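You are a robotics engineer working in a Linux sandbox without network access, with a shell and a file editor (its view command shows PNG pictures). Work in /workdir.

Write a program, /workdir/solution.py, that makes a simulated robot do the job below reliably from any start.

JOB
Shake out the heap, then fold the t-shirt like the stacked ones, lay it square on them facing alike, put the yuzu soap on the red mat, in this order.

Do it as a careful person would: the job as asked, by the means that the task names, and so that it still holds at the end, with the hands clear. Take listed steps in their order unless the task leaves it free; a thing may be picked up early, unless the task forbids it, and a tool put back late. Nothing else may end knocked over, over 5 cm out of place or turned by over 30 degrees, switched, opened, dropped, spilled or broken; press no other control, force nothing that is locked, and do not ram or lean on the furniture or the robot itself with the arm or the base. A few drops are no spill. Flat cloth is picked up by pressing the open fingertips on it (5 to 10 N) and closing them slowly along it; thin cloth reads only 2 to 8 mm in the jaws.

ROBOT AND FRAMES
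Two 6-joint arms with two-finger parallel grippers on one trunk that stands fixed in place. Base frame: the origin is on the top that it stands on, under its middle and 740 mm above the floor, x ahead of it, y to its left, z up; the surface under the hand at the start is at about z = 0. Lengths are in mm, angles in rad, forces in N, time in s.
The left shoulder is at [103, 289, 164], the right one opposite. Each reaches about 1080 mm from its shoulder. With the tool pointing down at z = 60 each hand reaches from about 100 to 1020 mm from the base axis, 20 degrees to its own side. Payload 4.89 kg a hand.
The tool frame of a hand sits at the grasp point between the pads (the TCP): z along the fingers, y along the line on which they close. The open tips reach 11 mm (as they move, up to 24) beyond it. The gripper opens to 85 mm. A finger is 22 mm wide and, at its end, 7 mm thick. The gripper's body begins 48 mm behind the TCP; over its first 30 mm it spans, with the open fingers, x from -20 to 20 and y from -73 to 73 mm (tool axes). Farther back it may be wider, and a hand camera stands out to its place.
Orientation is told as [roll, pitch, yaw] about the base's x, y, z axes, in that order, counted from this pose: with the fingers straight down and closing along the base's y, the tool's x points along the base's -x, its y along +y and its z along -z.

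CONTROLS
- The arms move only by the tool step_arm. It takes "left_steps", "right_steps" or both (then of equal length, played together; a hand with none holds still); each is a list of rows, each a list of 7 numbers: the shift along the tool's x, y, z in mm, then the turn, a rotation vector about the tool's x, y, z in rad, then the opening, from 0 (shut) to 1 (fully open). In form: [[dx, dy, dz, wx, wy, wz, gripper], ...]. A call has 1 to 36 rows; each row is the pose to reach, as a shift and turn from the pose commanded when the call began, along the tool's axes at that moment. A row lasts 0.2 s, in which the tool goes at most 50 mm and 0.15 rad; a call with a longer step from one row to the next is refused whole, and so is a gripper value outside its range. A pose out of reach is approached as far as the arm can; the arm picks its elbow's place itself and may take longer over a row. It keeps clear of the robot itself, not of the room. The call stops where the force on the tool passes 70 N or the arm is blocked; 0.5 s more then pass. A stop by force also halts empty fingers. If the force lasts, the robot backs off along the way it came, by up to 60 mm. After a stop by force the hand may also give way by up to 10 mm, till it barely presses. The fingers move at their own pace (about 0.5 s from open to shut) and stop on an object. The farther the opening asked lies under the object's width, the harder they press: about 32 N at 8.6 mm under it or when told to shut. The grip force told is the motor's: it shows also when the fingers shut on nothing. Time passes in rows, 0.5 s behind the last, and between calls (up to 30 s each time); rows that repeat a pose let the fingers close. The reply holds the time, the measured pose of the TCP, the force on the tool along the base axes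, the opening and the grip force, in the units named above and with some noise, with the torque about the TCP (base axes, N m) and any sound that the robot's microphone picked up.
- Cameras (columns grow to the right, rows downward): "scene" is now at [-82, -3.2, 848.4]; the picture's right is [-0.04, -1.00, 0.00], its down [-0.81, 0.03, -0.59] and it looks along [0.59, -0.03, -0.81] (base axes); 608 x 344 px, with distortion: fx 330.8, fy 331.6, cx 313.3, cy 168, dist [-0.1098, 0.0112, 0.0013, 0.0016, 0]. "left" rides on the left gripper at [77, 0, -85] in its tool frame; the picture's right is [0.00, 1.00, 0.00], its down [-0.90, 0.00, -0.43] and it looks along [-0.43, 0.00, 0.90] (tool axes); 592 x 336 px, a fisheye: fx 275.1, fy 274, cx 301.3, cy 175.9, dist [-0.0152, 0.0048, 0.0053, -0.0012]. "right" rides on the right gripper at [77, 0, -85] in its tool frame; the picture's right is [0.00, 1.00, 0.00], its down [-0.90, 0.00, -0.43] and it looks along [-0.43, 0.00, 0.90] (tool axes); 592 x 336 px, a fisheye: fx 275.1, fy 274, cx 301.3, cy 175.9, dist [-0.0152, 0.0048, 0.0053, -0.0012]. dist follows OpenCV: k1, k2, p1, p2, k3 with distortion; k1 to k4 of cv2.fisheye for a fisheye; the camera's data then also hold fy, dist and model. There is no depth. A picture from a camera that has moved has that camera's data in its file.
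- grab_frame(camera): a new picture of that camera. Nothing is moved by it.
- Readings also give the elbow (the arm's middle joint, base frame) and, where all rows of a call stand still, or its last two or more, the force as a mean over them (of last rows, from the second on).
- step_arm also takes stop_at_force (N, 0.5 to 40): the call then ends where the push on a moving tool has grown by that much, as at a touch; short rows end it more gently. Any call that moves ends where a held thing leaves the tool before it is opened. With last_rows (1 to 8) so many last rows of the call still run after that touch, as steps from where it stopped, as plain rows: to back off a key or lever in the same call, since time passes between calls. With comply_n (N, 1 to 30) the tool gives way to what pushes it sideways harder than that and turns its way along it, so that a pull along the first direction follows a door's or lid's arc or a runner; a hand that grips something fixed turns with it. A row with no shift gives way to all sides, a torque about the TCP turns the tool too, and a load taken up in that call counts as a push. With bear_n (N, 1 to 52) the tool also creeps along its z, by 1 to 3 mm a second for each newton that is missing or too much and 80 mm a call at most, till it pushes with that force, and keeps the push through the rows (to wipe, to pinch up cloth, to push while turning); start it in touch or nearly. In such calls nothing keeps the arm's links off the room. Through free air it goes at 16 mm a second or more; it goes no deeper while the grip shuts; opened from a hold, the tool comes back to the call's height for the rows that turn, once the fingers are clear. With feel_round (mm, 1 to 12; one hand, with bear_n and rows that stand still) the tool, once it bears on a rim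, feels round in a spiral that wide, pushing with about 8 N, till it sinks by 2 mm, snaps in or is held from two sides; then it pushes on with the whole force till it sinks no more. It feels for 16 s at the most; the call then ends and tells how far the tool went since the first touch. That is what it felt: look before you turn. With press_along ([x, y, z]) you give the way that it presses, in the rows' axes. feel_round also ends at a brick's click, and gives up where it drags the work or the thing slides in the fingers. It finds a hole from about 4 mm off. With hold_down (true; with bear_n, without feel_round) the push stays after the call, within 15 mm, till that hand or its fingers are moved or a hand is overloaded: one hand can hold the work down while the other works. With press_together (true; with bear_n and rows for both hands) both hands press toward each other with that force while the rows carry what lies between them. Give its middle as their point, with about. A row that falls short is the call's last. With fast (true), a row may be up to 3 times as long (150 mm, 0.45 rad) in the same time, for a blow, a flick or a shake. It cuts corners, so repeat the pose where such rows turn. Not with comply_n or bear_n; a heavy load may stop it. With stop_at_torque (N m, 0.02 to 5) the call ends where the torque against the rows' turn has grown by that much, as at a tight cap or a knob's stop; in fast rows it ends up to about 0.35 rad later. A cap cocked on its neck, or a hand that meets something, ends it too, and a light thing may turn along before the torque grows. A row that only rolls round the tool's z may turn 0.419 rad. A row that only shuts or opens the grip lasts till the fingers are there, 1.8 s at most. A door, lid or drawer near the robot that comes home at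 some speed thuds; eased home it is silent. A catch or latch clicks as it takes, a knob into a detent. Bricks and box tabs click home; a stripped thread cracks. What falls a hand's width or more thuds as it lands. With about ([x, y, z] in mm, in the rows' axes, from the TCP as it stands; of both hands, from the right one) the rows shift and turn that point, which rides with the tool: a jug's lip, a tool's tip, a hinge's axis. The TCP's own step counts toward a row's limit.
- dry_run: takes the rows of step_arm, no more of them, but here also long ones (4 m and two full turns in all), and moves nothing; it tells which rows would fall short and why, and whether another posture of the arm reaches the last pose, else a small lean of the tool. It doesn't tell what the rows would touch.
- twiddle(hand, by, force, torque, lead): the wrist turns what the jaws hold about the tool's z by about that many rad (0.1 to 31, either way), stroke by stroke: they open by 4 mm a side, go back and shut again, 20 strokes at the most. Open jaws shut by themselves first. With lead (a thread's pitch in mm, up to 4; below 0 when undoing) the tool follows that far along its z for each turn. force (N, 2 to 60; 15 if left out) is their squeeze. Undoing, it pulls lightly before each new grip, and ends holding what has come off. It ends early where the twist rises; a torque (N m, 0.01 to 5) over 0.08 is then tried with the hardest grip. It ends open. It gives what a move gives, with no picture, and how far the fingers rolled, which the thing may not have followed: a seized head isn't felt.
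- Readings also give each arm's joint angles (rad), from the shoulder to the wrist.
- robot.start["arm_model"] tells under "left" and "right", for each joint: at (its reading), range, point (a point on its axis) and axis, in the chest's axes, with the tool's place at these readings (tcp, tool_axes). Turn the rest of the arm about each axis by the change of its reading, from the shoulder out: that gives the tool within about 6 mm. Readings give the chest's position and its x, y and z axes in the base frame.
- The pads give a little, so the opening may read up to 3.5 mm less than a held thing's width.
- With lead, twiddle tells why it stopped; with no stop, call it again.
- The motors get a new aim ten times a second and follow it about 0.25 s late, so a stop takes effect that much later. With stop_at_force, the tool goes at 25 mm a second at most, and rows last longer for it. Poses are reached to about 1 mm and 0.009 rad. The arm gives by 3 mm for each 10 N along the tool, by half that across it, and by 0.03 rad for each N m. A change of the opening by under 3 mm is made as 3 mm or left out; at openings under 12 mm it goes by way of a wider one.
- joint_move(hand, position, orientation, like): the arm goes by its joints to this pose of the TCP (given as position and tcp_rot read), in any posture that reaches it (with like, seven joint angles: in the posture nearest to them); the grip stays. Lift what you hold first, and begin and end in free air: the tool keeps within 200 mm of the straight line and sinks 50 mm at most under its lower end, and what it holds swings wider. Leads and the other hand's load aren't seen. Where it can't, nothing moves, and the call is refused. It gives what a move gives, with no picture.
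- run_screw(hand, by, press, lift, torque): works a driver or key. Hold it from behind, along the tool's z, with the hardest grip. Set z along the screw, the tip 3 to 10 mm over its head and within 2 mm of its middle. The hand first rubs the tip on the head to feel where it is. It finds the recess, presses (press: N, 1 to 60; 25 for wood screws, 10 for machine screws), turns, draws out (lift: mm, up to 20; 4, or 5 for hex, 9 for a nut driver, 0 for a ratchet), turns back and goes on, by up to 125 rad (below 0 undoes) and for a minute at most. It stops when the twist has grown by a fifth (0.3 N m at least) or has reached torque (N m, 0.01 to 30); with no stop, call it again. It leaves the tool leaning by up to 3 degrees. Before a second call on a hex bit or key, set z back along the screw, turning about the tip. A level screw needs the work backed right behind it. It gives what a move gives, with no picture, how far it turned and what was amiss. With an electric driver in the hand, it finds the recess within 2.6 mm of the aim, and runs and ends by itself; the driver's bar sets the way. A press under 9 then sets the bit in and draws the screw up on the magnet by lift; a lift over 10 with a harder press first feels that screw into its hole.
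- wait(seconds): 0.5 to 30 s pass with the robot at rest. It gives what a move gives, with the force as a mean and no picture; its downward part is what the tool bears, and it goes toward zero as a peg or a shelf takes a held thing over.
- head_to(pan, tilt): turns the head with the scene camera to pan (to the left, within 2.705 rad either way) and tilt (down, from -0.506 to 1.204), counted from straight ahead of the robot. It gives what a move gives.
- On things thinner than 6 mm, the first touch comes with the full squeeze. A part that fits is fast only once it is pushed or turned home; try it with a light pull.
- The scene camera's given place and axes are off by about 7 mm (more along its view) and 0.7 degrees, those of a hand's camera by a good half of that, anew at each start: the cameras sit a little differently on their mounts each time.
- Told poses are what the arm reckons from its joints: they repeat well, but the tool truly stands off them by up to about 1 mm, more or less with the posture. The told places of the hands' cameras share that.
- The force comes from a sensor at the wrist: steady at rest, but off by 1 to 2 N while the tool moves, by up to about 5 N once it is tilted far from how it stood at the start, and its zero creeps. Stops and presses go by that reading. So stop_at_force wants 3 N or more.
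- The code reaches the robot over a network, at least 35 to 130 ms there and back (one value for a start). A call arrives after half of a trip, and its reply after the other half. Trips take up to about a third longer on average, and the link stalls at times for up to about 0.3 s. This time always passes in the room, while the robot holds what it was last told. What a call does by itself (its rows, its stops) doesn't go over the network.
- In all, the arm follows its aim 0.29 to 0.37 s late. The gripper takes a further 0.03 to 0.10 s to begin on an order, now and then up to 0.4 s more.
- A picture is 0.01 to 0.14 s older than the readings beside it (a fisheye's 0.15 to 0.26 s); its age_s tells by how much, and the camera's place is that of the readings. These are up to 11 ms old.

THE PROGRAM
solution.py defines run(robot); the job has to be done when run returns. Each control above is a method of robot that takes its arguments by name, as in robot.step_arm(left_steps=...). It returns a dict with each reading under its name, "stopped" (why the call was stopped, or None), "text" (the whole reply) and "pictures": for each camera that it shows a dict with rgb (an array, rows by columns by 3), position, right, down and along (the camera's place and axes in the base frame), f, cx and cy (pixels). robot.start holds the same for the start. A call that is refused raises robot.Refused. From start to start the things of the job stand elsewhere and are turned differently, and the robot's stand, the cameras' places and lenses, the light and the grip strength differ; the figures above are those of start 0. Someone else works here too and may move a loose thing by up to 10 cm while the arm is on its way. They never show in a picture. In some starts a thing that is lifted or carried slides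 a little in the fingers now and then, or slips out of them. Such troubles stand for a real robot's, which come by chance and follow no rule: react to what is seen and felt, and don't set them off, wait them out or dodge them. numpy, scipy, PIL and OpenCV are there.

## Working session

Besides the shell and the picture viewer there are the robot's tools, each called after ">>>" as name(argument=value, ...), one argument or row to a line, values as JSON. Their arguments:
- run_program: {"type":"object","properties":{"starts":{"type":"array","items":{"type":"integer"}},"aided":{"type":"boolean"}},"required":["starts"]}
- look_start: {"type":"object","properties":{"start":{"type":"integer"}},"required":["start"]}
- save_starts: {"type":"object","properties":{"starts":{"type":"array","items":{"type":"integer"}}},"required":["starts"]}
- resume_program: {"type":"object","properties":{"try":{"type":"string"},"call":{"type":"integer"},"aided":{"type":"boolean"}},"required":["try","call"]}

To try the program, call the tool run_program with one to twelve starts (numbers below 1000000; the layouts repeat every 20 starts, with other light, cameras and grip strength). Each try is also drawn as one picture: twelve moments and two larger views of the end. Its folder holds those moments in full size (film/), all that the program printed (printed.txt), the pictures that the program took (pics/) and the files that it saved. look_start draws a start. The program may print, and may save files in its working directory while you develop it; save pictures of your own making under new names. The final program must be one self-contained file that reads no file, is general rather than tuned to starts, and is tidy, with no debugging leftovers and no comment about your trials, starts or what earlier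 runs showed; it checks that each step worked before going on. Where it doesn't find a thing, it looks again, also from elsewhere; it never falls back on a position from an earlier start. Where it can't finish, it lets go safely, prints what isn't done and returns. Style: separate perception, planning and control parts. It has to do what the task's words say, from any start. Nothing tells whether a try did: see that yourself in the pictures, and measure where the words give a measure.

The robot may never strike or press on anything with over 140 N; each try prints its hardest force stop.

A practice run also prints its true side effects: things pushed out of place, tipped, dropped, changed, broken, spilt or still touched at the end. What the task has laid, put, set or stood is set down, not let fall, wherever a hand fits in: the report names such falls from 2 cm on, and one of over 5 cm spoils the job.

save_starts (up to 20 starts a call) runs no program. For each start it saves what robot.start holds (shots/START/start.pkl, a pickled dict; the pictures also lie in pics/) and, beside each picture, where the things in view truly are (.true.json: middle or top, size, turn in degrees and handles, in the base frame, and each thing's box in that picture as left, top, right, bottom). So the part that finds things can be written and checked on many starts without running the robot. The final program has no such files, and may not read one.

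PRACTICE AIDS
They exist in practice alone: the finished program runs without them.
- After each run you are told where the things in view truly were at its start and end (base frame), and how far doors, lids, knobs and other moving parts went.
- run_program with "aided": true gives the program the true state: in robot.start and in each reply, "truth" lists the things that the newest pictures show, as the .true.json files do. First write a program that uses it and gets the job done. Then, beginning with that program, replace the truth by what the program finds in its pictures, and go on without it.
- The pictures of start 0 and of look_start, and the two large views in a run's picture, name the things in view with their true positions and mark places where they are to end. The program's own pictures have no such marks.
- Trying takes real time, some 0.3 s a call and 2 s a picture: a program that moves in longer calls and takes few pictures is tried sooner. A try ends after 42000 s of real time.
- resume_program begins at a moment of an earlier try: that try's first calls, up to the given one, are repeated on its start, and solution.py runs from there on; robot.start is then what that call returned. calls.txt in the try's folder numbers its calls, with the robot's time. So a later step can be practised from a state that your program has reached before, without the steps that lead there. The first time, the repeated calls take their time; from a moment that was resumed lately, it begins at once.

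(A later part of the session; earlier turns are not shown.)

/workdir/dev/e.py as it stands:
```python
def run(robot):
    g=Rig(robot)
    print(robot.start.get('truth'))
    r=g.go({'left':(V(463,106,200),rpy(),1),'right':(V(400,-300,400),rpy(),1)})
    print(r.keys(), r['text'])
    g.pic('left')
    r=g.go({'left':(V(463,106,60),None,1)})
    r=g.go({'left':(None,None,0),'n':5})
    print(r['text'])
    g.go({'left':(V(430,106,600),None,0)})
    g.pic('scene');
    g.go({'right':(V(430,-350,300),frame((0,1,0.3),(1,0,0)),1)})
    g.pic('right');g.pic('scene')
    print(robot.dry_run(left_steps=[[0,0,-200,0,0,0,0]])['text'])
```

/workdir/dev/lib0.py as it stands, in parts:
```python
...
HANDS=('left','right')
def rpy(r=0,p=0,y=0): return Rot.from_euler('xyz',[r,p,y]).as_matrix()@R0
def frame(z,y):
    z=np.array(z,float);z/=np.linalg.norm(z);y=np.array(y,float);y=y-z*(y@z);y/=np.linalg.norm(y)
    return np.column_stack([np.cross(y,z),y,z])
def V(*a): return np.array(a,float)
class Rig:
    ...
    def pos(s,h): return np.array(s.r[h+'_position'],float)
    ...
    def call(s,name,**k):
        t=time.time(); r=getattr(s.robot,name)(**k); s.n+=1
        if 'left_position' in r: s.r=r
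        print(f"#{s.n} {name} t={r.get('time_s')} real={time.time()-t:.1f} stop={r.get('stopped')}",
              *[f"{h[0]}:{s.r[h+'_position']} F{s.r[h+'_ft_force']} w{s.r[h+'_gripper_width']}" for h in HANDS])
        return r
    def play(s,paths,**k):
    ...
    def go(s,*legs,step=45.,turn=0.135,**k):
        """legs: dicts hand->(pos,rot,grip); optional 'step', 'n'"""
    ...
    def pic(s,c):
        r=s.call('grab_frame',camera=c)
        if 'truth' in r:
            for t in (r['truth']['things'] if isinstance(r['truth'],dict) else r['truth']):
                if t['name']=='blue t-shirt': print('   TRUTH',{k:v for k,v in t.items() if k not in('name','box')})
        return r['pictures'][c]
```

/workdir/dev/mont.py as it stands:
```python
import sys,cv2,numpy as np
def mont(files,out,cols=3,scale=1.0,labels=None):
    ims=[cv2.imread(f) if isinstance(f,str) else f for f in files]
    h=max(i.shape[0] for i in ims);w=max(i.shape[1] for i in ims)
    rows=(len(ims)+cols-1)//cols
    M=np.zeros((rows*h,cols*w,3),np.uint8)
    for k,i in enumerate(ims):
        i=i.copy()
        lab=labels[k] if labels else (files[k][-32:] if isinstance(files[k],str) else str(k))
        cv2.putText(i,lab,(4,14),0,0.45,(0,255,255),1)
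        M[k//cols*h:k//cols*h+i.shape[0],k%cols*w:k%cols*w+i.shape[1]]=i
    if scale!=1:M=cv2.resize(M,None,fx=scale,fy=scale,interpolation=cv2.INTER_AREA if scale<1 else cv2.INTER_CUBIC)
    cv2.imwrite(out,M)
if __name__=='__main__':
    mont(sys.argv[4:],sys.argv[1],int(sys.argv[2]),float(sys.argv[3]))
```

>>> run_program(
  starts=[0],
  aided=true,
)

```text
start 0: the program ran to its end; ended at 20 s after 10 calls; force stops 0; side effects: nightwear tee is still touched; picture: runs/003_start0/film.png
truly, at the start (base frame, mm): blue t-shirt middle [463.0, 106.0, 37.0], its own corners (two of the hem, then the upper outer ends) [[469.0, 179.0, 3.0], [484.0, 94.0, 20.0], [361.0, 94.0, 1.0], [541.0, 158.0, 1.0]], the middle of its top edge [412.0, 15.0, 3.0], 16% lying open; yuzu soap middle [684.0, 380.0, 12.0], turned -116.0 degrees; red mat top [531.0, -524.0, 6.0], turned -71.0 degrees
truly, at the end (base frame, mm): blue t-shirt middle [421.0, 105.0, 509.0], its own corners (two of the hem, then the upper outer ends) [[393.0, 140.0, 412.0], [450.0, 101.0, 496.0], [333.0, 73.0, 443.0], [473.0, 147.0, 314.0]], the middle of its top edge [374.0, 26.0, 469.0], 12% lying open; yuzu soap middle [684.0, 380.0, 12.0], turned -116.0 degrees; red mat top [531.0, -524.0, 6.0], turned -71.0 degrees; folded blue t-shirt middle [465.0, -356.0, 36.0], turned -70.0 degrees; folded blue t-shirt middle [478.0, -357.0, 15.0], turned -72.0 degrees; black guest tray middle [491.0, -408.0, 10.0], turned -71.0 degrees
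-0.05]
left_gripper_width: 11.6
left_grip_force: 30.0
left_joint angles: [0.398, 0.267, 0.0, 2.07, 2.334, 1.574, 0.393]
left_elbow: [161.0, 370.0, 574.0]
right_position: [399.7, -299.6, 400.2]
right_tcp_rot: [0.0, 0.0, 0.0]
right_ft_force: [-0.3, 0.0, -0.2]
right_mean force: [-0.14, 0.31, -0.1]
right_wrist_torque: [0.01, -0.05, -0.01]
right_gripper_width: 85.2
right_grip_force: 0.0
right_joint angles: [-0.042, -0.36, 0.0, 1.724, 1.365, 1.571, -0.042]
right_elbow: [-89.0, -407.1, 562.1]
left joints allow a turn about the tool's z of: [3.316, -2.618]
chest position: [-0.1, -0.0, 164.0]
chest axes: [[1.0, 0.0, 0.0], [0.0, 1.0, 0.0], [0.0, 0.0, 1.0]]
head pan, tilt: [-0.042, 0.941]
#5 step_arm t=15.4 real=57.3 stop=None l:[427.7, 108.0, 599.6] F[0.3, -0.5, -1.0] w11.2 r:[399.8, -299.6, 400.2] F[-0.2, 0.3, -0.1] w85.2
#6 grab_frame t=None real=1.2 stop=None l:[427.7, 108.0, 599.6] F[0.3, -0.5, -1.0] w11.2 r:[399.8, -299.6, 400.2] F[-0.2, 0.3, -0.1] w85.2
   TRUTH {'centre': [420.0, 105.0, 509.0], 'corners': [[472.0, 162.0, 315.0], [321.0, 117.0, 513.0], [368.0, 30.0, 474.0], [490.0, 57.0, 381.0]], 'top_z': 648.0, 'own_corners': [[393.0, 141.0, 412.0], [449.0, 101.0, 496.0], [333.0, 72.0, 443.0], [472.0, 147.0, 314.0]], 'lies_open': 0.11, 'neck': [374.0, 27.0, 468.0]}
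#7 step_arm t=19.6 real=67.1 stop=None l:[428.4, 107.7, 599.6] F[0.5, -0.5, -0.7] w11.2 r:[430.4, -350.3, 300.0] F[2.9, -0.3, 0.4] w85.2
#8 grab_frame t=None real=2.9 stop=None l:[428.4, 107.7, 599.6] F[0.5, -0.5, -0.7] w11.2 r:[430.4, -350.3, 300.0] F[2.9, -0.3, 0.4] w85.2
   TRUTH {'centre': [421.0, 105.0, 509.0], 'corners': [[473.0, 161.0, 314.0], [322.0, 117.0, 513.0], [368.0, 30.0, 474.0], [490.0, 56.0, 381.0]], 'top_z': 648.0, 'own_corners': [[394.0, 140.0, 412.0], [450.0, 101.0, 496.0], [333.0, 73.0, 443.0], [473.0, 147.0, 314.0]], 'lies_open': 0.12, 'neck': [374.0, 26.0, 469.0]}
#9 grab_frame t=None real=1.5 stop=None l:[428.4, 107.7, 599.6] F[0.5, -0.5, -0.7] w11.2 r:[430.4, -350.3, 300.0] F[2.9, -0.3, 0.4] w85.2
   TRUTH {'centre': [421.0, 105.0, 509.0], 'corners': [[473.0, 161.0, 314.0], [322.0, 117.0, 513.0], [368.0, 30.0, 474.0], [490.0, 56.0, 381.0]], 'top_z': 648.0, 'own_corners': [[393.0, 140.0, 412.0], [450.0, 101.0, 496.0], [333.0, 72.0, 443.0], [473.0, 147.0, 314.0]], 'lies_open': 0.12, 'neck': [374.0, 26.0, 469.0]}
left hand would fall short: row 1 (row 1: joint 3 at its end (1 is at the shoulder); short by 146.0 mm and 0.0 rad; no clear posture reaches the last pose from here)
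```

```bash
cd /workdir; ls -R runs/003_start0 | head -50; grep '^#' runs/003_start0/printed.txt; head -c 2500 runs/003_start0/printed.txt; cat runs/003_start0/calls.txt | cut -c1-200
```

```text
runs/003_start0:
calls.txt
film
film.png
pics
printed.txt
solution.py

runs/003_start0/film:
00_0s.png
01_0s.png
02_12s.png
03_12s.png
04_12s.png
05_15s.png
06_15s.png
07_20s.png
08_20s.png
09_20s.png
10_20s.png
11_20s.png

runs/003_start0/pics:
000_left.json
000_left.png
000_right.json
000_right.png
000_scene.json
000_scene.png
002_left.json
002_left.png
007_scene.json
007_scene.png
009_right.json
009_right.png
010_scene.json
010_scene.png
#1 step_arm t=2.4 real=3.3 stop=None l:[462.7, 105.6, 199.9] F[0.4, 0.0, -0.1] w85.2 r:[399.7, -299.5, 400.2] F[0.3, 0.3, 0.0] w85.2
#2 grab_frame t=None real=1.0 stop=None l:[462.7, 105.6, 199.9] F[0.4, 0.0, -0.1] w85.2 r:[399.7, -299.5, 400.2] F[0.3, 0.3, 0.0] w85.2
#3 step_arm t=4.0 real=8.6 stop=None l:[463.9, 105.6, 60.7] F[0.7, -0.4, 1.1] w85.2 r:[399.7, -299.7, 400.2] F[-0.1, 0.4, 0.0] w85.2
#4 step_arm t=12.1 real=110.9 stop=None l:[463.9, 105.8, 60.2] F[0.6, -0.2, 0.9] w11.6 r:[399.7, -299.6, 400.2] F[-0.3, 0.0, -0.2] w85.2
#5 step_arm t=15.4 real=57.3 stop=None l:[427.7, 108.0, 599.6] F[0.3, -0.5, -1.0] w11.2 r:[399.8, -299.6, 400.2] F[-0.2, 0.3, -0.1] w85.2
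#6 grab_frame t=None real=1.2 stop=None l:[427.7, 108.0, 599.6] F[0.3, -0.5, -1.0] w11.2 r:[399.8, -299.6, 400.2] F[-0.2, 0.3, -0.1] w85.2
#7 step_arm t=19.6 real=67.1 stop=None l:[428.4, 107.7, 599.6] F[0.5, -0.5, -0.7] w11.2 r:[430.4, -350.3, 300.0] F[2.9, -0.3, 0.4] w85.2
#8 grab_frame t=None real=2.9 stop=None l:[428.4, 107.7, 599.6] F[0.5, -0.5, -0.7] w11.2 r:[430.4, -350.3, 300.0] F[2.9, -0.3, 0.4] w85.2
#9 grab_frame t=None real=1.5 stop=None l:[428.4, 107.7, 599.6] F[0.5, -0.5, -0.7] w11.2 r:[430.4, -350.3, 300.0] F[2.9, -0.3, 0.4] w85.2
[{'name': 'blue t-shirt', 'centre': [463.0, 106.0, 37.0], 'corners': [[492.0, 211.0, 12.0], [349.0, 100.0, 5.0], [430.0, 10.0, 2.0], [565.0, 166.0, 10.0]], 'top_z': 132.0, 'own_corners': [[469.0, 179.0, 3.0], [484.0, 94.0, 20.0], [361.0, 94.0, 1.0], [541.0, 158.0, 1.0]], 'lies_open': 0.16, 'neck': [412.0, 15.0, 3.0]}, {'name': 'yuzu soap', 'centre': [684.0, 380.0, 12.0], 'size': [58.0, 38.0, 24.0], 'yaw': -116.0, 'tilt': 0, 'foot_top_z': [0.0, 24.0]}, {'name': 'red mat', 'top': [531.0, -524.0, 6.0], 'size': [90.0, 120.0], 'yaw': -71.0}]
#1 step_arm t=2.4 real=3.3 stop=None l:[462.7, 105.6, 199.9] F[0.4, 0.0, -0.1] w85.2 r:[399.7, -299.5, 400.2] F[0.3, 0.3, 0.0] w85.2
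dict_keys(['stopped', 'text', 'time_s', 'left_position', 'left_tcp_rot', 'left_ft_force', 'left_wrist_torque', 'left_gripper_width', 'left_grip_force', 'left_joint angles', 'left_elbow', 'right_position', 'right_tcp_rot', 'right_ft_force', 'right_wrist_torque', 'right_gripper_width', 'right_grip_force', 'right_joint angles', 'right_elbow', "left joints allow a turn about the tool's z of", "right joints allow a turn about the tool's z of", 'chest position', 'chest axes', 'head pan, tilt', 'truth', 'pictures']) time_s: 2.4
left_position: [462.7, 105.6, 199.9]
left_tcp_rot: [0.003, 0.002, -0.002]
left_ft_force: [0.4, 0.0, -0.1]
left_wrist_torque: [-0.02, 0.1, -0.03]
left_gripper_width: 85.2
left_grip_force: 0.1
left_joint angles: [0.398, 0.072, 0.0, 1.88, 1.948, 1.574, 0.398]
left_elbow: [85.1, 402.0, 588.0]
right_position: [399.7, -299.5, 400.2]
right_tcp_rot: [0.004, -0.002, 0.0]
right_ft_force: [0.3, 0.3, 0.0]
right_wrist_torque: [-0.04, 0.04, -0.01]
right_gripper_width: 85.2
right_grip_force: 0.0
right_joint angles: [-0.044, -0.36, 0.0, 1.724, 1.367, 1.567, -0.044]
right_elbow: [-89.8, -407.0, 562.0]
left joints allow a turn about the tool's z of: [3.316, -2.618]
right joints allow a turn about the tool's z of: [2.967, -2.967]
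chest position: [-0.1, -0.0, 164.0]
chest axes: [[1.0, -0.0001, 0.0], [0.0001, 1.0, 0.0], [0.0, 0.0, 1.0]]
head pan, tilt: [-0.042, 0.941]
#2 grab_frame t=None real=1.0 stop=None l:[462.7, 105.6, 199.9] F[0.4, 0.0, -0.1] w85.2 r:[399.7, -299.5, 400.2] F[0.3, 0.3, 0.0] w85.2
   TRUTH {'centre': [463.0, 106.0, 37.0], 'corners': [[492.0, 211.0, 12.0], [349.0, 100.0, 5.0], [430.0, 10.0, 2.0], [565.0, 166.0, 10.0]], 'top_z': 132.0, 'own_corners': [[469.0, 179.0, 3.0], [484.0, 94.0, 20.0], [361.0, 94.0, 1.0], [541.0, 158.0, 1.0]], 'lies_open': 0.16, 'neck': [412.0, 15.0, 3.0]1 2.4 s step_arm
2 2.4 s grab_frame
3 4.0 s step_arm
4 12.1 s step_arm
5 15.4 s step_arm
6 15.5 s grab_frame
7 19.6 s step_arm
8 19.7 s grab_frame
9 19.7 s grab_frame
10 19.8 s dry_run
```

View /workdir/runs/003_start0/film.png

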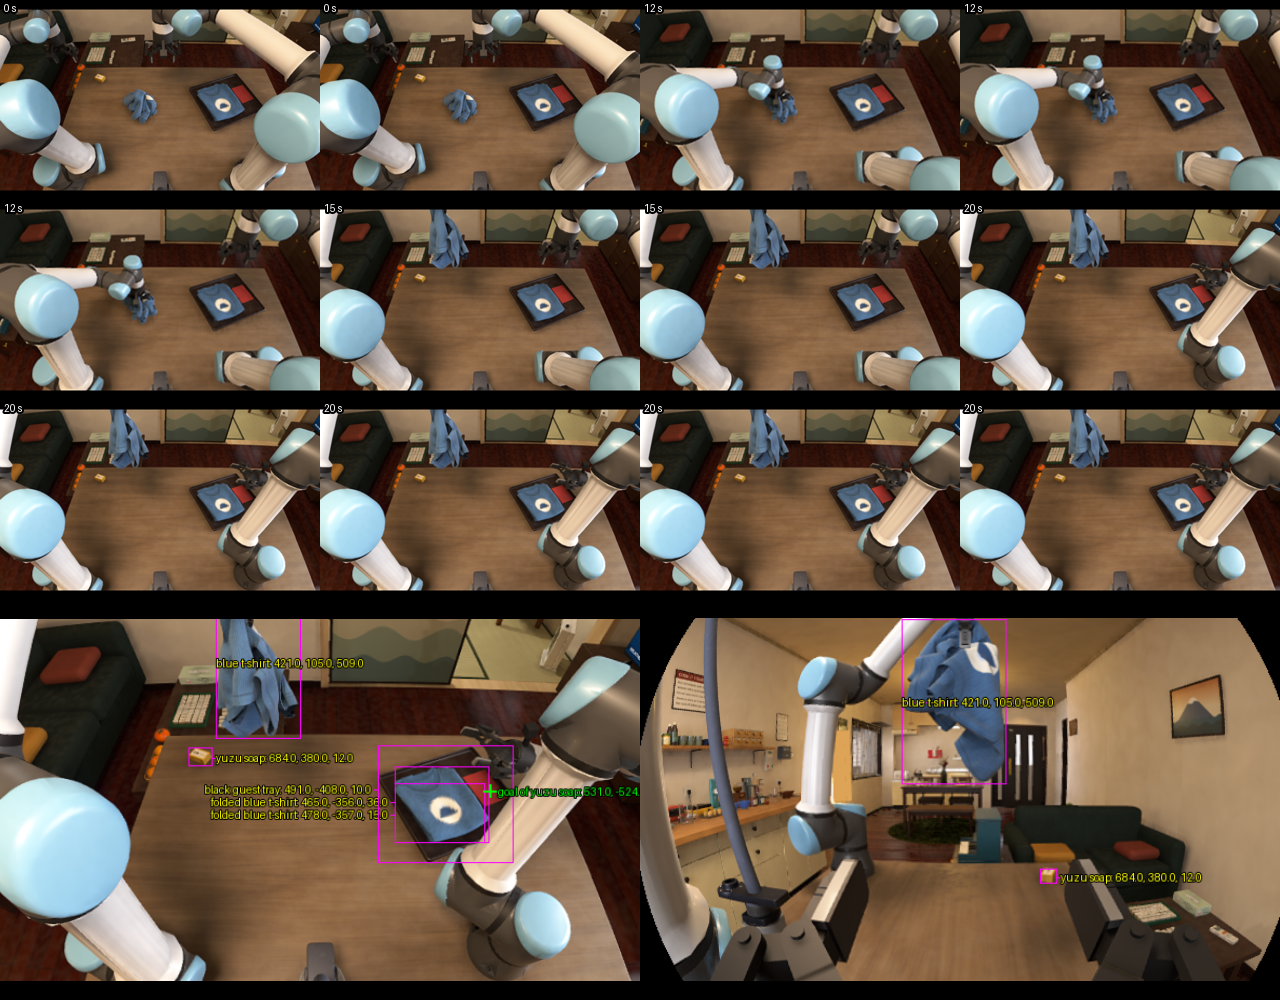

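```bash
cd /workdir
cat > dev/kin.py <<'E'
import pickle,numpy as np
from scipy.spatial.transform import Rotation as Rot
S=pickle.load(open('/workdir/shots/0/start.pkl','rb'))
AM=S['arm_model']
J=[0,1,3,4,5,6]
def fk(h,q):
    m=AM[h];R=np.eye(3);t=np.array([0,0,164.]);pts=[];axs=[]
    for k,j in enumerate(J):
        p=R@np.array(m['point'][j])+t;a=R@np.array(m['axis'][j]);a/=np.linalg.norm(a)
        pts.append(p);axs.append(a)
        Q=Rot.from_rotvec(a*(q[k]-m['at'][j])).as_matrix()
        R=Q@R;t=Q@(t-p)+p
    return R@np.array(m['tcp'])+t,R@np.array(m['tool_axes']).T,np.array(pts),np.array(axs)
def q0(h): return np.array([AM[h]['at'][j] for j in J])
def ik(h,P,R,q):
    lo,hi=np.array([AM[h]['range'][j] for j in J]).T
    q=q.copy()
    for i in range(60):
        p,r,pts,axs=fk(h,q)
        e=np.r_[(P-p)/300,Rot.from_matrix(R@r.T).as_rotvec()]
        if np.linalg.norm(e)<1e-4:break
        Jm=np.vstack([np.cross(axs,p-pts).T/300,axs.T])
        d=Jm.T@np.linalg.solve(Jm@Jm.T+1e-4*np.eye(6),e)
        q=np.clip(q+d*min(1,0.3/np.abs(d).max()),lo,hi)
    return q,np.linalg.norm(P-p),np.linalg.norm(e[3:])
def track(h,poses,verbose=True):
    q=q0(h);P,R,_,_=fk(h,q);out=[]
    for P2,R2 in poses:
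        w=Rot.from_matrix(R.T@R2).as_rotvec();n=int(max(np.linalg.norm(P2-P)/50,np.linalg.norm(w)/.15))+1
        worst=0;dq=0
        for i in range(1,n+1):
            qn,ep,er=ik(h,P+(P2-P)*i/n,R@Rot.from_rotvec(w*i/n).as_matrix(),q);worst=max(worst,ep+100*er);dq=max(dq,np.abs(qn-q).max());q=qn
        P,R=P2,R2;pts=fk(h,q)[2]
        if verbose:print(h,np.round(P),'err %.1f dq %.2f'%(worst,dq),np.round(q,2),'elbow',np.round(pts[2]),'w1',np.round(pts[3]),'w2',np.round(pts[4]))
        out.append((worst,q,pts))
    return out
E
cat >> dev/lib0.py <<'E'

def project(c,P):
    d=np.asarray(P,float)-np.array(c['position']);x=d@np.array(c['right']);y=d@np.array(c['down']);z=d@np.array(c['along']);k=c['dist']
    if c['model']=='fisheye':
        r=np.hypot(x,y)+1e-9;t=np.arctan2(r,z);t2=t*t
        s=t*(1+t2*(k[0]+t2*(k[1]+t2*(k[2]+t2*k[3]))))/r;u,v=x*s,y*s;ok=t<1.08
    else:
        z=np.maximum(z,1e-6);x=x/z;y=y/z;r=x*x+y*y;s=1+r*(k[0]+r*(k[1]+r*k[4]));ok=r<2.2
        u=x*s+2*k[2]*x*y+k[3]*(r+2*x*x);v=y*s+k[2]*(r+2*y*y)+2*k[3]*x*y
    return np.stack([np.where(ok,c['cx']+c['f']*u,-99),np.where(ok,c['cy']+c['fy']*v,-99)],-1)
X1,Y1,RES=860.,660.,2.
GX,GY=np.meshgrid(X1-RES*np.arange(430),Y1-RES*np.arange(680),indexing='ij')
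def topview(c,z=0.):
    uv=project(c,np.dstack([GX,GY,np.full_like(GX,z)])).astype(np.float32)
    return cv2.remap(np.ascontiguousarray(c['rgb']),uv[...,0],uv[...,1],cv2.INTER_LINEAR)
def blue(im):
    f=cv2.GaussianBlur(im,(0,0),0.8).astype(float)
    return (f[...,2]>1.15*f[...,0]+4)&(f[...,2]>f[...,1]*0.98)
def blob(m,near):
    m=cv2.morphologyEx(m.astype(np.uint8),cv2.MORPH_OPEN,np.ones((3,3),np.uint8))
    n,l,st,_=cv2.connectedComponentsWithStats(m);best=None
    for i in range(1,n):
        if st[i,4]<500:continue
        d=np.hypot(GX[l==i]-near[0],GY[l==i]-near[1]).min()
        if best is None or d<best[0]:best=(d,i)
    return l==best[1]
E
cat > dev/t.py <<'E'
from kin import *
from lib0 import *
track('left',[(V(430,130,50),rpy()),(V(400,50,500),rpy()),(V(400,50,750),frame((.7,-.7,-.4),(.7,.7,0))),(V(400,50,850),frame((.7,-.7,0),(.7,.7,0))),(V(400,-100,700),frame((.5,-.7,-.4),(.7,.5,0))),(V(400,350,200),rpy()),(V(200,300,10),rpy()),(V(200,100,10),rpy()),(V(750,-100,10),rpy()),(V(500,-350,60),rpy()),(V(650,-300,100),rpy())])
track('right',[(V(430,130,50),rpy()),(V(400,50,500),rpy()),(V(400,150,750),frame((.6,.8,-.4),(-.8,.6,0))),(V(400,250,750),frame((.5,.8,-.2),(-.8,.5,0))),(V(400,-250,300),rpy()),(V(400,300,10),rpy()),(V(600,300,10),rpy()),(V(700,200,10),rpy())])
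import glob
ims=[]
for i in [0,3,7,8]:
    s=pickle.load(open(f'/workdir/shots/{i}/start.pkl','rb'))
    for c in ['scene','left','right']:
        t=topview(s['pictures'][c]);m=blue(t);t=t.copy();cs,_=cv2.findContours(m.astype(np.uint8),cv2.RETR_LIST,cv2.CHAIN_APPROX_NONE);cv2.drawContours(t,cs,-1,(255,255,0),1)
        ims.append(t[...,::-1])
from mont import mont
mont(ims,'/workdir/dev/a.png',3,0.8)
E
cd dev; python3 t.py
```

```text
left [430. 130.  50.] err 0.0 dq 0.09 [0.38 0.2  2.2  2.4  1.57 0.38] elbow [137. 382. 580.] w1 [384. 285. 292.] w2 [337. 167. 292.]
left [400.  50. 500.] err 0.0 dq 0.17 [0.56 0.06 1.11 1.17 1.57 0.56] elbow [ 76. 402. 588.] w1 [382. 211. 742.] w2 [315. 103. 742.]
left [400.  50. 750.] err 0.0 dq 0.11 [ 0.36 -0.34  1.42  2.23  1.18 -0.17] elbow [-76. 464. 565.] w1 [248. 342. 749.] w2 [203. 223. 749.]
left [400.  50. 850.] err 0.0 dq 0.15 [ 0.33 -0.3   1.39  2.67  1.11  0.  ] elbow [-60. 453. 570.] w1 [270. 341. 750.] w2 [229. 221. 750.]
left [ 400. -100.  700.] err 0.0 dq 0.09 [ 0.67 -0.09  1.33  2.37  1.32 -0.12] elbow [ 27. 437. 588.] w1 [318. 205. 712.] w2 [238. 106. 712.]
left [400. 350. 200.] err 0.0 dq 0.10 [-0.19 -0.37  2.25  1.88  1.57 -0.19] elbow [-89. 384. 560.] w1 [277. 455. 442.] w2 [302. 331. 442.]
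left [200. 300.  10.] err 48.3 dq 0.12 [-0.1  -0.82  2.86  2.11  1.57 -0.1 ] elbow [-249.  381.  454.] w1 [ 99. 417. 276.] w2 [112. 291. 276.]
left [200. 100.  10.] err 16.9 dq 0.32 [0.76 0.05 2.55 2.6  1.57 0.76] elbow [ 71. 400. 589.] w1 [216. 261. 252.] w2 [128. 169. 252.]
left [ 750. -100.   10.] err 0.0 dq 0.27 [0.49 1.09 0.76 1.85 1.57 0.49] elbow [389. 236. 361.] w1 [722.  59. 252.] w2 [662. -53. 252.]
left [ 500. -350.   60.] err 0.0 dq 0.10 [0.9  1.14 0.53 1.67 1.57 0.9 ] elbow [295. 113. 341.] w1 [ 537. -193.  302.] w2 [ 438. -272.  302.]
left [ 650. -300.  100.] err 305.1 dq 0.18 [0.74 1.3  0.03 1.31 1.57 0.74] elbow [358. 139. 277.] w1 [ 639. -119.  368.] w2 [ 554. -212.  368.]
right [430. 130.  50.] err 0.0 dq 0.10 [0.78 0.57 1.62 2.19 1.57 0.78] elbow [ 220. -253.  521.] w1 [447. -31. 292.] w2 [358.  60. 292.]
right [400.  50. 500.] err 0.0 dq 0.16 [0.71 0.26 0.87 1.13 1.57 0.71] elbow [ 139. -343.  575.] w1 [ 407. -112.  742.] w2 [324. -15. 742.]
right [400. 150. 750.] err 0.0 dq 0.13 [ 0.78  0.06  1.1   2.34  1.43 -0.06] elbow [  72. -398.  588.] w1 [ 328. -147.  747.] w2 [238. -56. 747.]
right [400. 250. 750.] err 0.0 dq 0.09 [ 0.88  0.25  0.99  2.6   1.44 -0.03] elbow [ 122. -334.  576.] w1 [359. -48. 702.] w2 [261.  33. 702.]
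right [ 400. -250.  300.] err 0.0 dq 0.14 [ 0.1  -0.32  1.96  1.63  1.57  0.1 ] elbow [ -76. -427.  567.] w1 [ 314. -387.  542.] w2 [ 300. -260.  542.]
right [400. 300.  10.] err 0.0 dq 0.15 [0.96 0.9  1.13 2.03 1.57 0.96] elbow [ 246. -142.  427.] w1 [447. 145. 252.] w2 [343. 218. 252.]
right [600. 300.  10.] err 0.0 dq 0.21 [0.78 1.24 0.47 1.7  1.57 0.78] elbow [ 341. -133.  304.] w1 [618. 139. 252.] w2 [529. 230. 252.]
right [700. 200.  10.] err 0.0 dq 0.06 [0.62 1.19 0.56 1.75 1.57 0.62] elbow [ 378. -185.  321.] w1 [692.  38. 252.] w2 [618. 142. 252.]
```

View /workdir/dev/a.png

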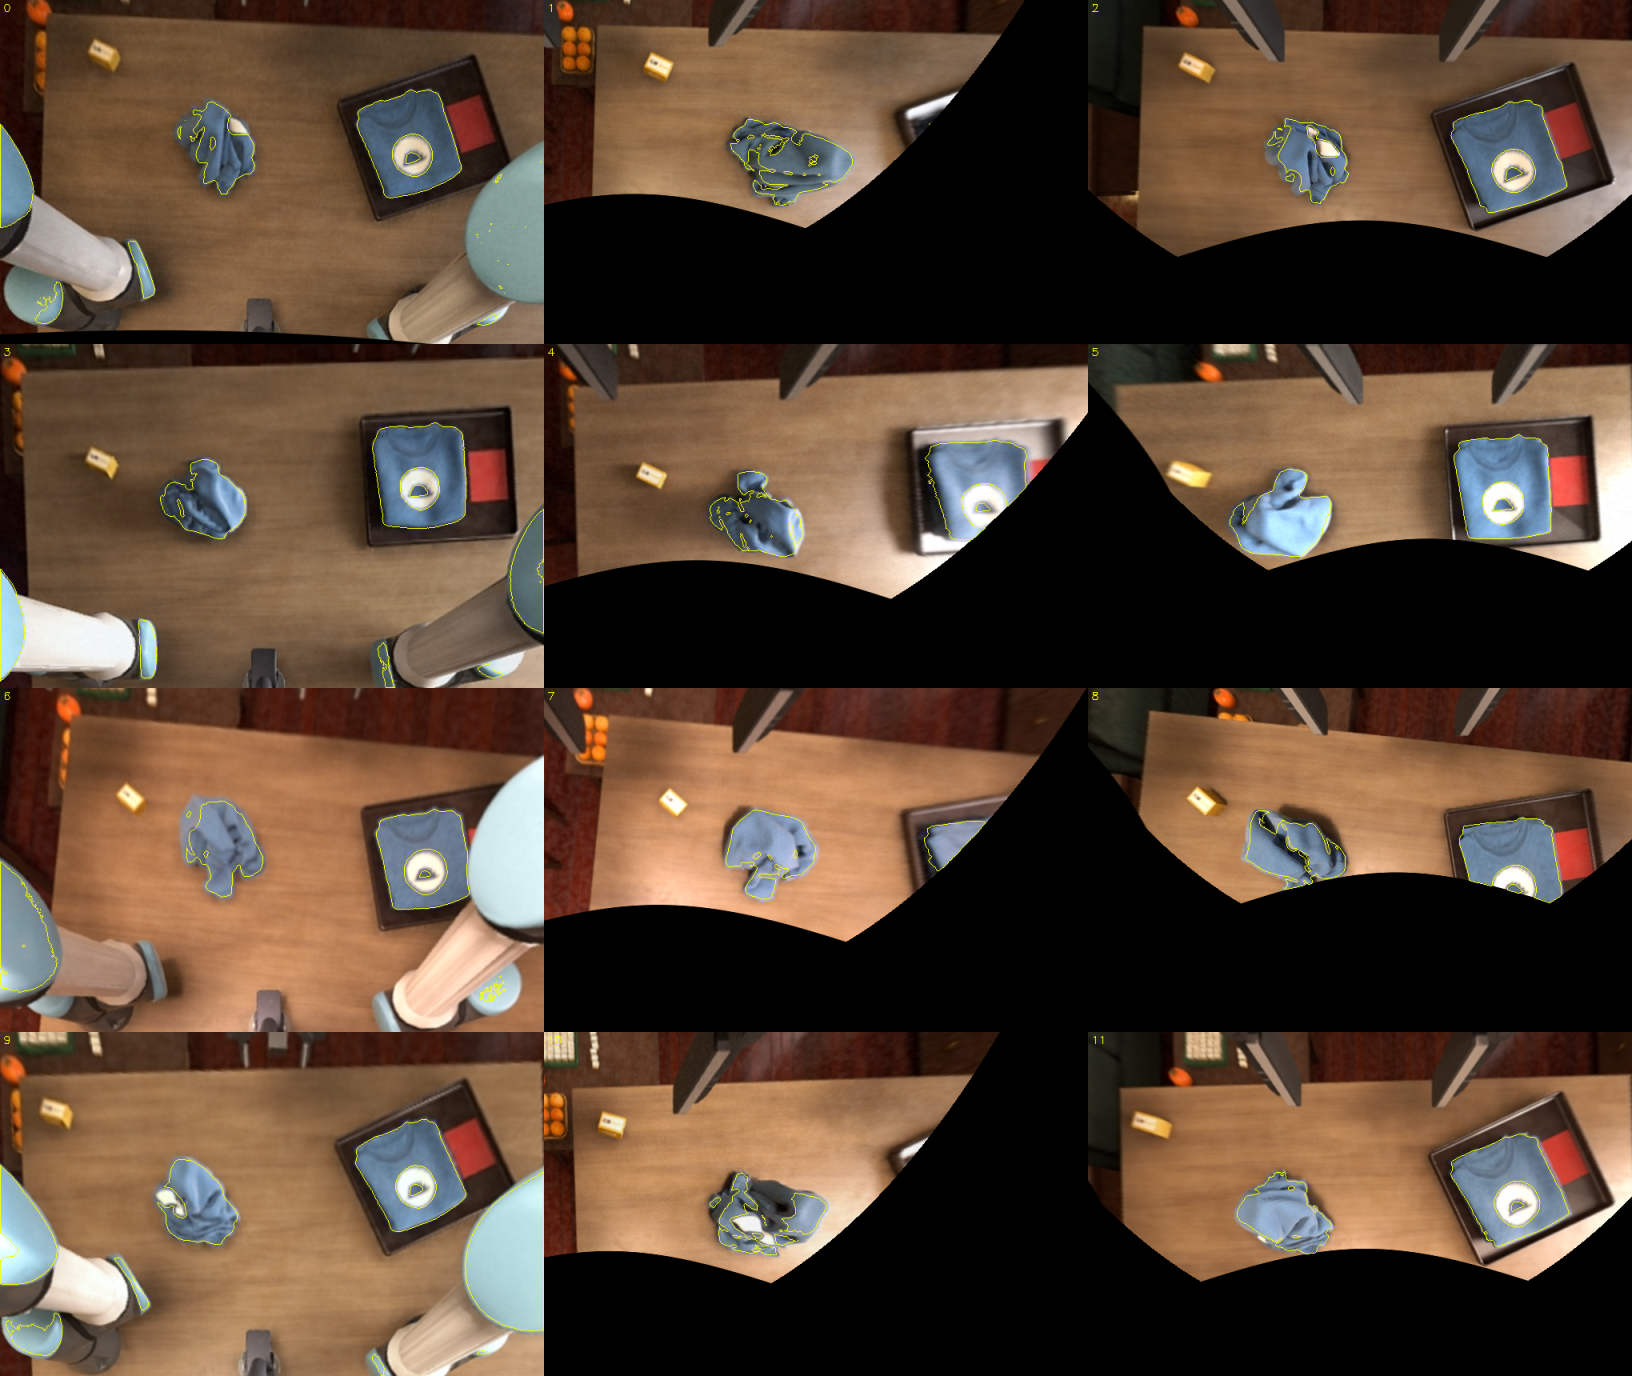

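```bash
cd /workdir; cat >> dev/lib0.py <<'E'
def blue(im):
    f=cv2.GaussianBlur(im,(0,0),0.8).astype(float)+6
    q=np.log(f[...,2]/f[...,0]); ok=im.max(2)>0
    t=np.median(q[ok&(GX>200)&(GX<700)&(abs(GY-150)<350)&(q<-0.15)])
    return ok&(q>t+0.45)
def ext(w): return 24-(56.9-np.sqrt(57.15**2-(w/2-5)**2))
def pinch(g,spots,w=50.,press=1.5):
    """spots: hand->(xy,yaw)"""
    g.go({h:(V(*p,70),rpy(0,0,a),w/85) for h,(p,a) in spots.items()},{**{h:(V(*p,ext(w)+8),) for h,(p,a) in spots.items()},'step':30},{**{h:(V(*p,ext(w)-press),) for h,(p,a) in spots.items()},'n':3})
    ws=np.linspace(w,0,8)[1:]
    g.play({h:[(V(p[0]+0.3*(i%2),p[1],ext(x)-press),rpy(0,0,a),x/85) for i,x in enumerate(list(ws)+[0])] for h,(p,a) in spots.items()})
def shake(h,P,R,amp=70,n=2):
    out=[]
    for i in range(n): out+=[{**{k:(P[k]+V(0,0,-amp),R[k]) for k in h},'step':140},{**{k:(P[k],R[k]) for k in h},'step':140}]
    return out
def tip(m,d,depth=22):
    s=GX[m]*d[0]+GY[m]*d[1];k=s>s.max()-2*depth
    P=np.c_[GX[m],GY[m]];e=P[s>s.max()-4].mean(0);c=P[k&(np.linalg.norm(P-e,axis=1)<2*depth)].mean(0)
    u=(c-e)/np.linalg.norm(c-e);return e+u*depth,u
E
cat > dev/e.py <<'E'
def run(robot):
    g=Rig(robot); print('wall',time.time())
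    T={t['name']:t for t in robot.start['truth']}
    c=V(*T['blue t-shirt']['centre'])
    g.go({'left':(V(c[0],c[1],220),rpy(),1),'right':(V(330,-250,60),rpy(),1)})
    if c[0]>460:
        g.go({'right':(V(230,-150,60),rpy(),1)})
        for o in (1,.8,.6,.4,.2,0):
            g.go({'right':(V(230,-150,32),rpy(),o),'n':4})
            g.go({'right':(V(230,-150,0),rpy(),o)},stop_at_force=5)
    g.go({'left':(V(c[0],c[1],55),None,1),'right':(V(330,-350,380),rpy(),.6)},{'left':(V(c[0],c[1],50),None,0),'n':5})
    RL=frame((.5,-.7,-.6),(.7,.5,0)); P=V(400,-20,680)
    g.go({'left':(V(c[0],c[1],300),)},{'left':(P,RL)})
    g.go(*shake(['left'],{'left':P},{'left':RL},100,2),fast=True)
    g.pic('scene')
    g.go({'left':(V(400,0,480),)},{'left':(V(380,400,130),rpy())},{'right':(V(370,-120,330),)})
    g.pic('scene')
    im=topview(g.pic('right')); m=blob(blue(im)&(GY>-190),(390,200))
    p,u=tip(m,(0,-1)); print('tip',p,u)
    a=np.arctan2(-u[0],u[1])
    pinch(g,{'right':(p,np.clip(a,-1,1))})
    g.pic('right')
    RR=frame((.6,.8,-.4),(-.8,.6,0)); P=V(400,200,780)
    g.go({'right':(V(*p,120),),'left':(None,None,.6)},{'right':(V(400,50,500),),'left':(V(370,480,380),)},{'right':(P,RR)})
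    g.go(*shake(['right'],{'right':P},{'right':RR},100,2),fast=True)
    g.pic('scene')
    g.go({'right':(V(400,180,620),)},{'right':(V(400,-250,260),rpy())},{'left':(V(370,250,330),)})
    g.pic('scene')
    im=topview(g.pic('left')); m=blob(blue(im)&(GY>-190),(400,0))
    p,u=tip(m,(0,1)); print('tip',p,u)
    a=np.arctan2(u[0],-u[1])
    pinch(g,{'left':(p,np.clip(a,-1,1))})
    g.pic('left')
    g.go({'left':(V(*p,120),)},{'left':(V(420,300,520),rpy()),'right':(V(420,-200,520),rpy())})
    g.go({'left':(V(420,450,520),rpy()),'right':(V(420,-350,520),rpy())},stop_at_force=4)
    d=V(0,8,0)
    P={'left':g.pos('left')-d,'right':g.pos('right')+d}
    g.go(*shake(HANDS,P,{h:rpy() for h in HANDS},100,2),fast=True)
    g.call('head_to',pan=0,tilt=0.75)
    g.pic('scene')
    g.go({h:(V(300,P[h][1]+80,450),) for h in HANDS},{h:(V(290,P[h][1]+110,380),) for h in HANDS},{h:(V(680,P[h][1]+130,50),) for h in HANDS})
    g.pic('scene')
    g.go({'left':(None,None,.6),'right':(None,None,.6),'n':2},{h:(V(600,P[h][1]+130,250),) for h in HANDS},{'left':(V(330,300,480),),'right':(V(330,-100,480),)})
    g.pic('left');g.pic('right');g.pic('scene')
    print('wall',time.time())
E
cat dev/lib0.py dev/e.py > solution.py; python3 -m py_compile solution.py
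```

```text
(no output)
```

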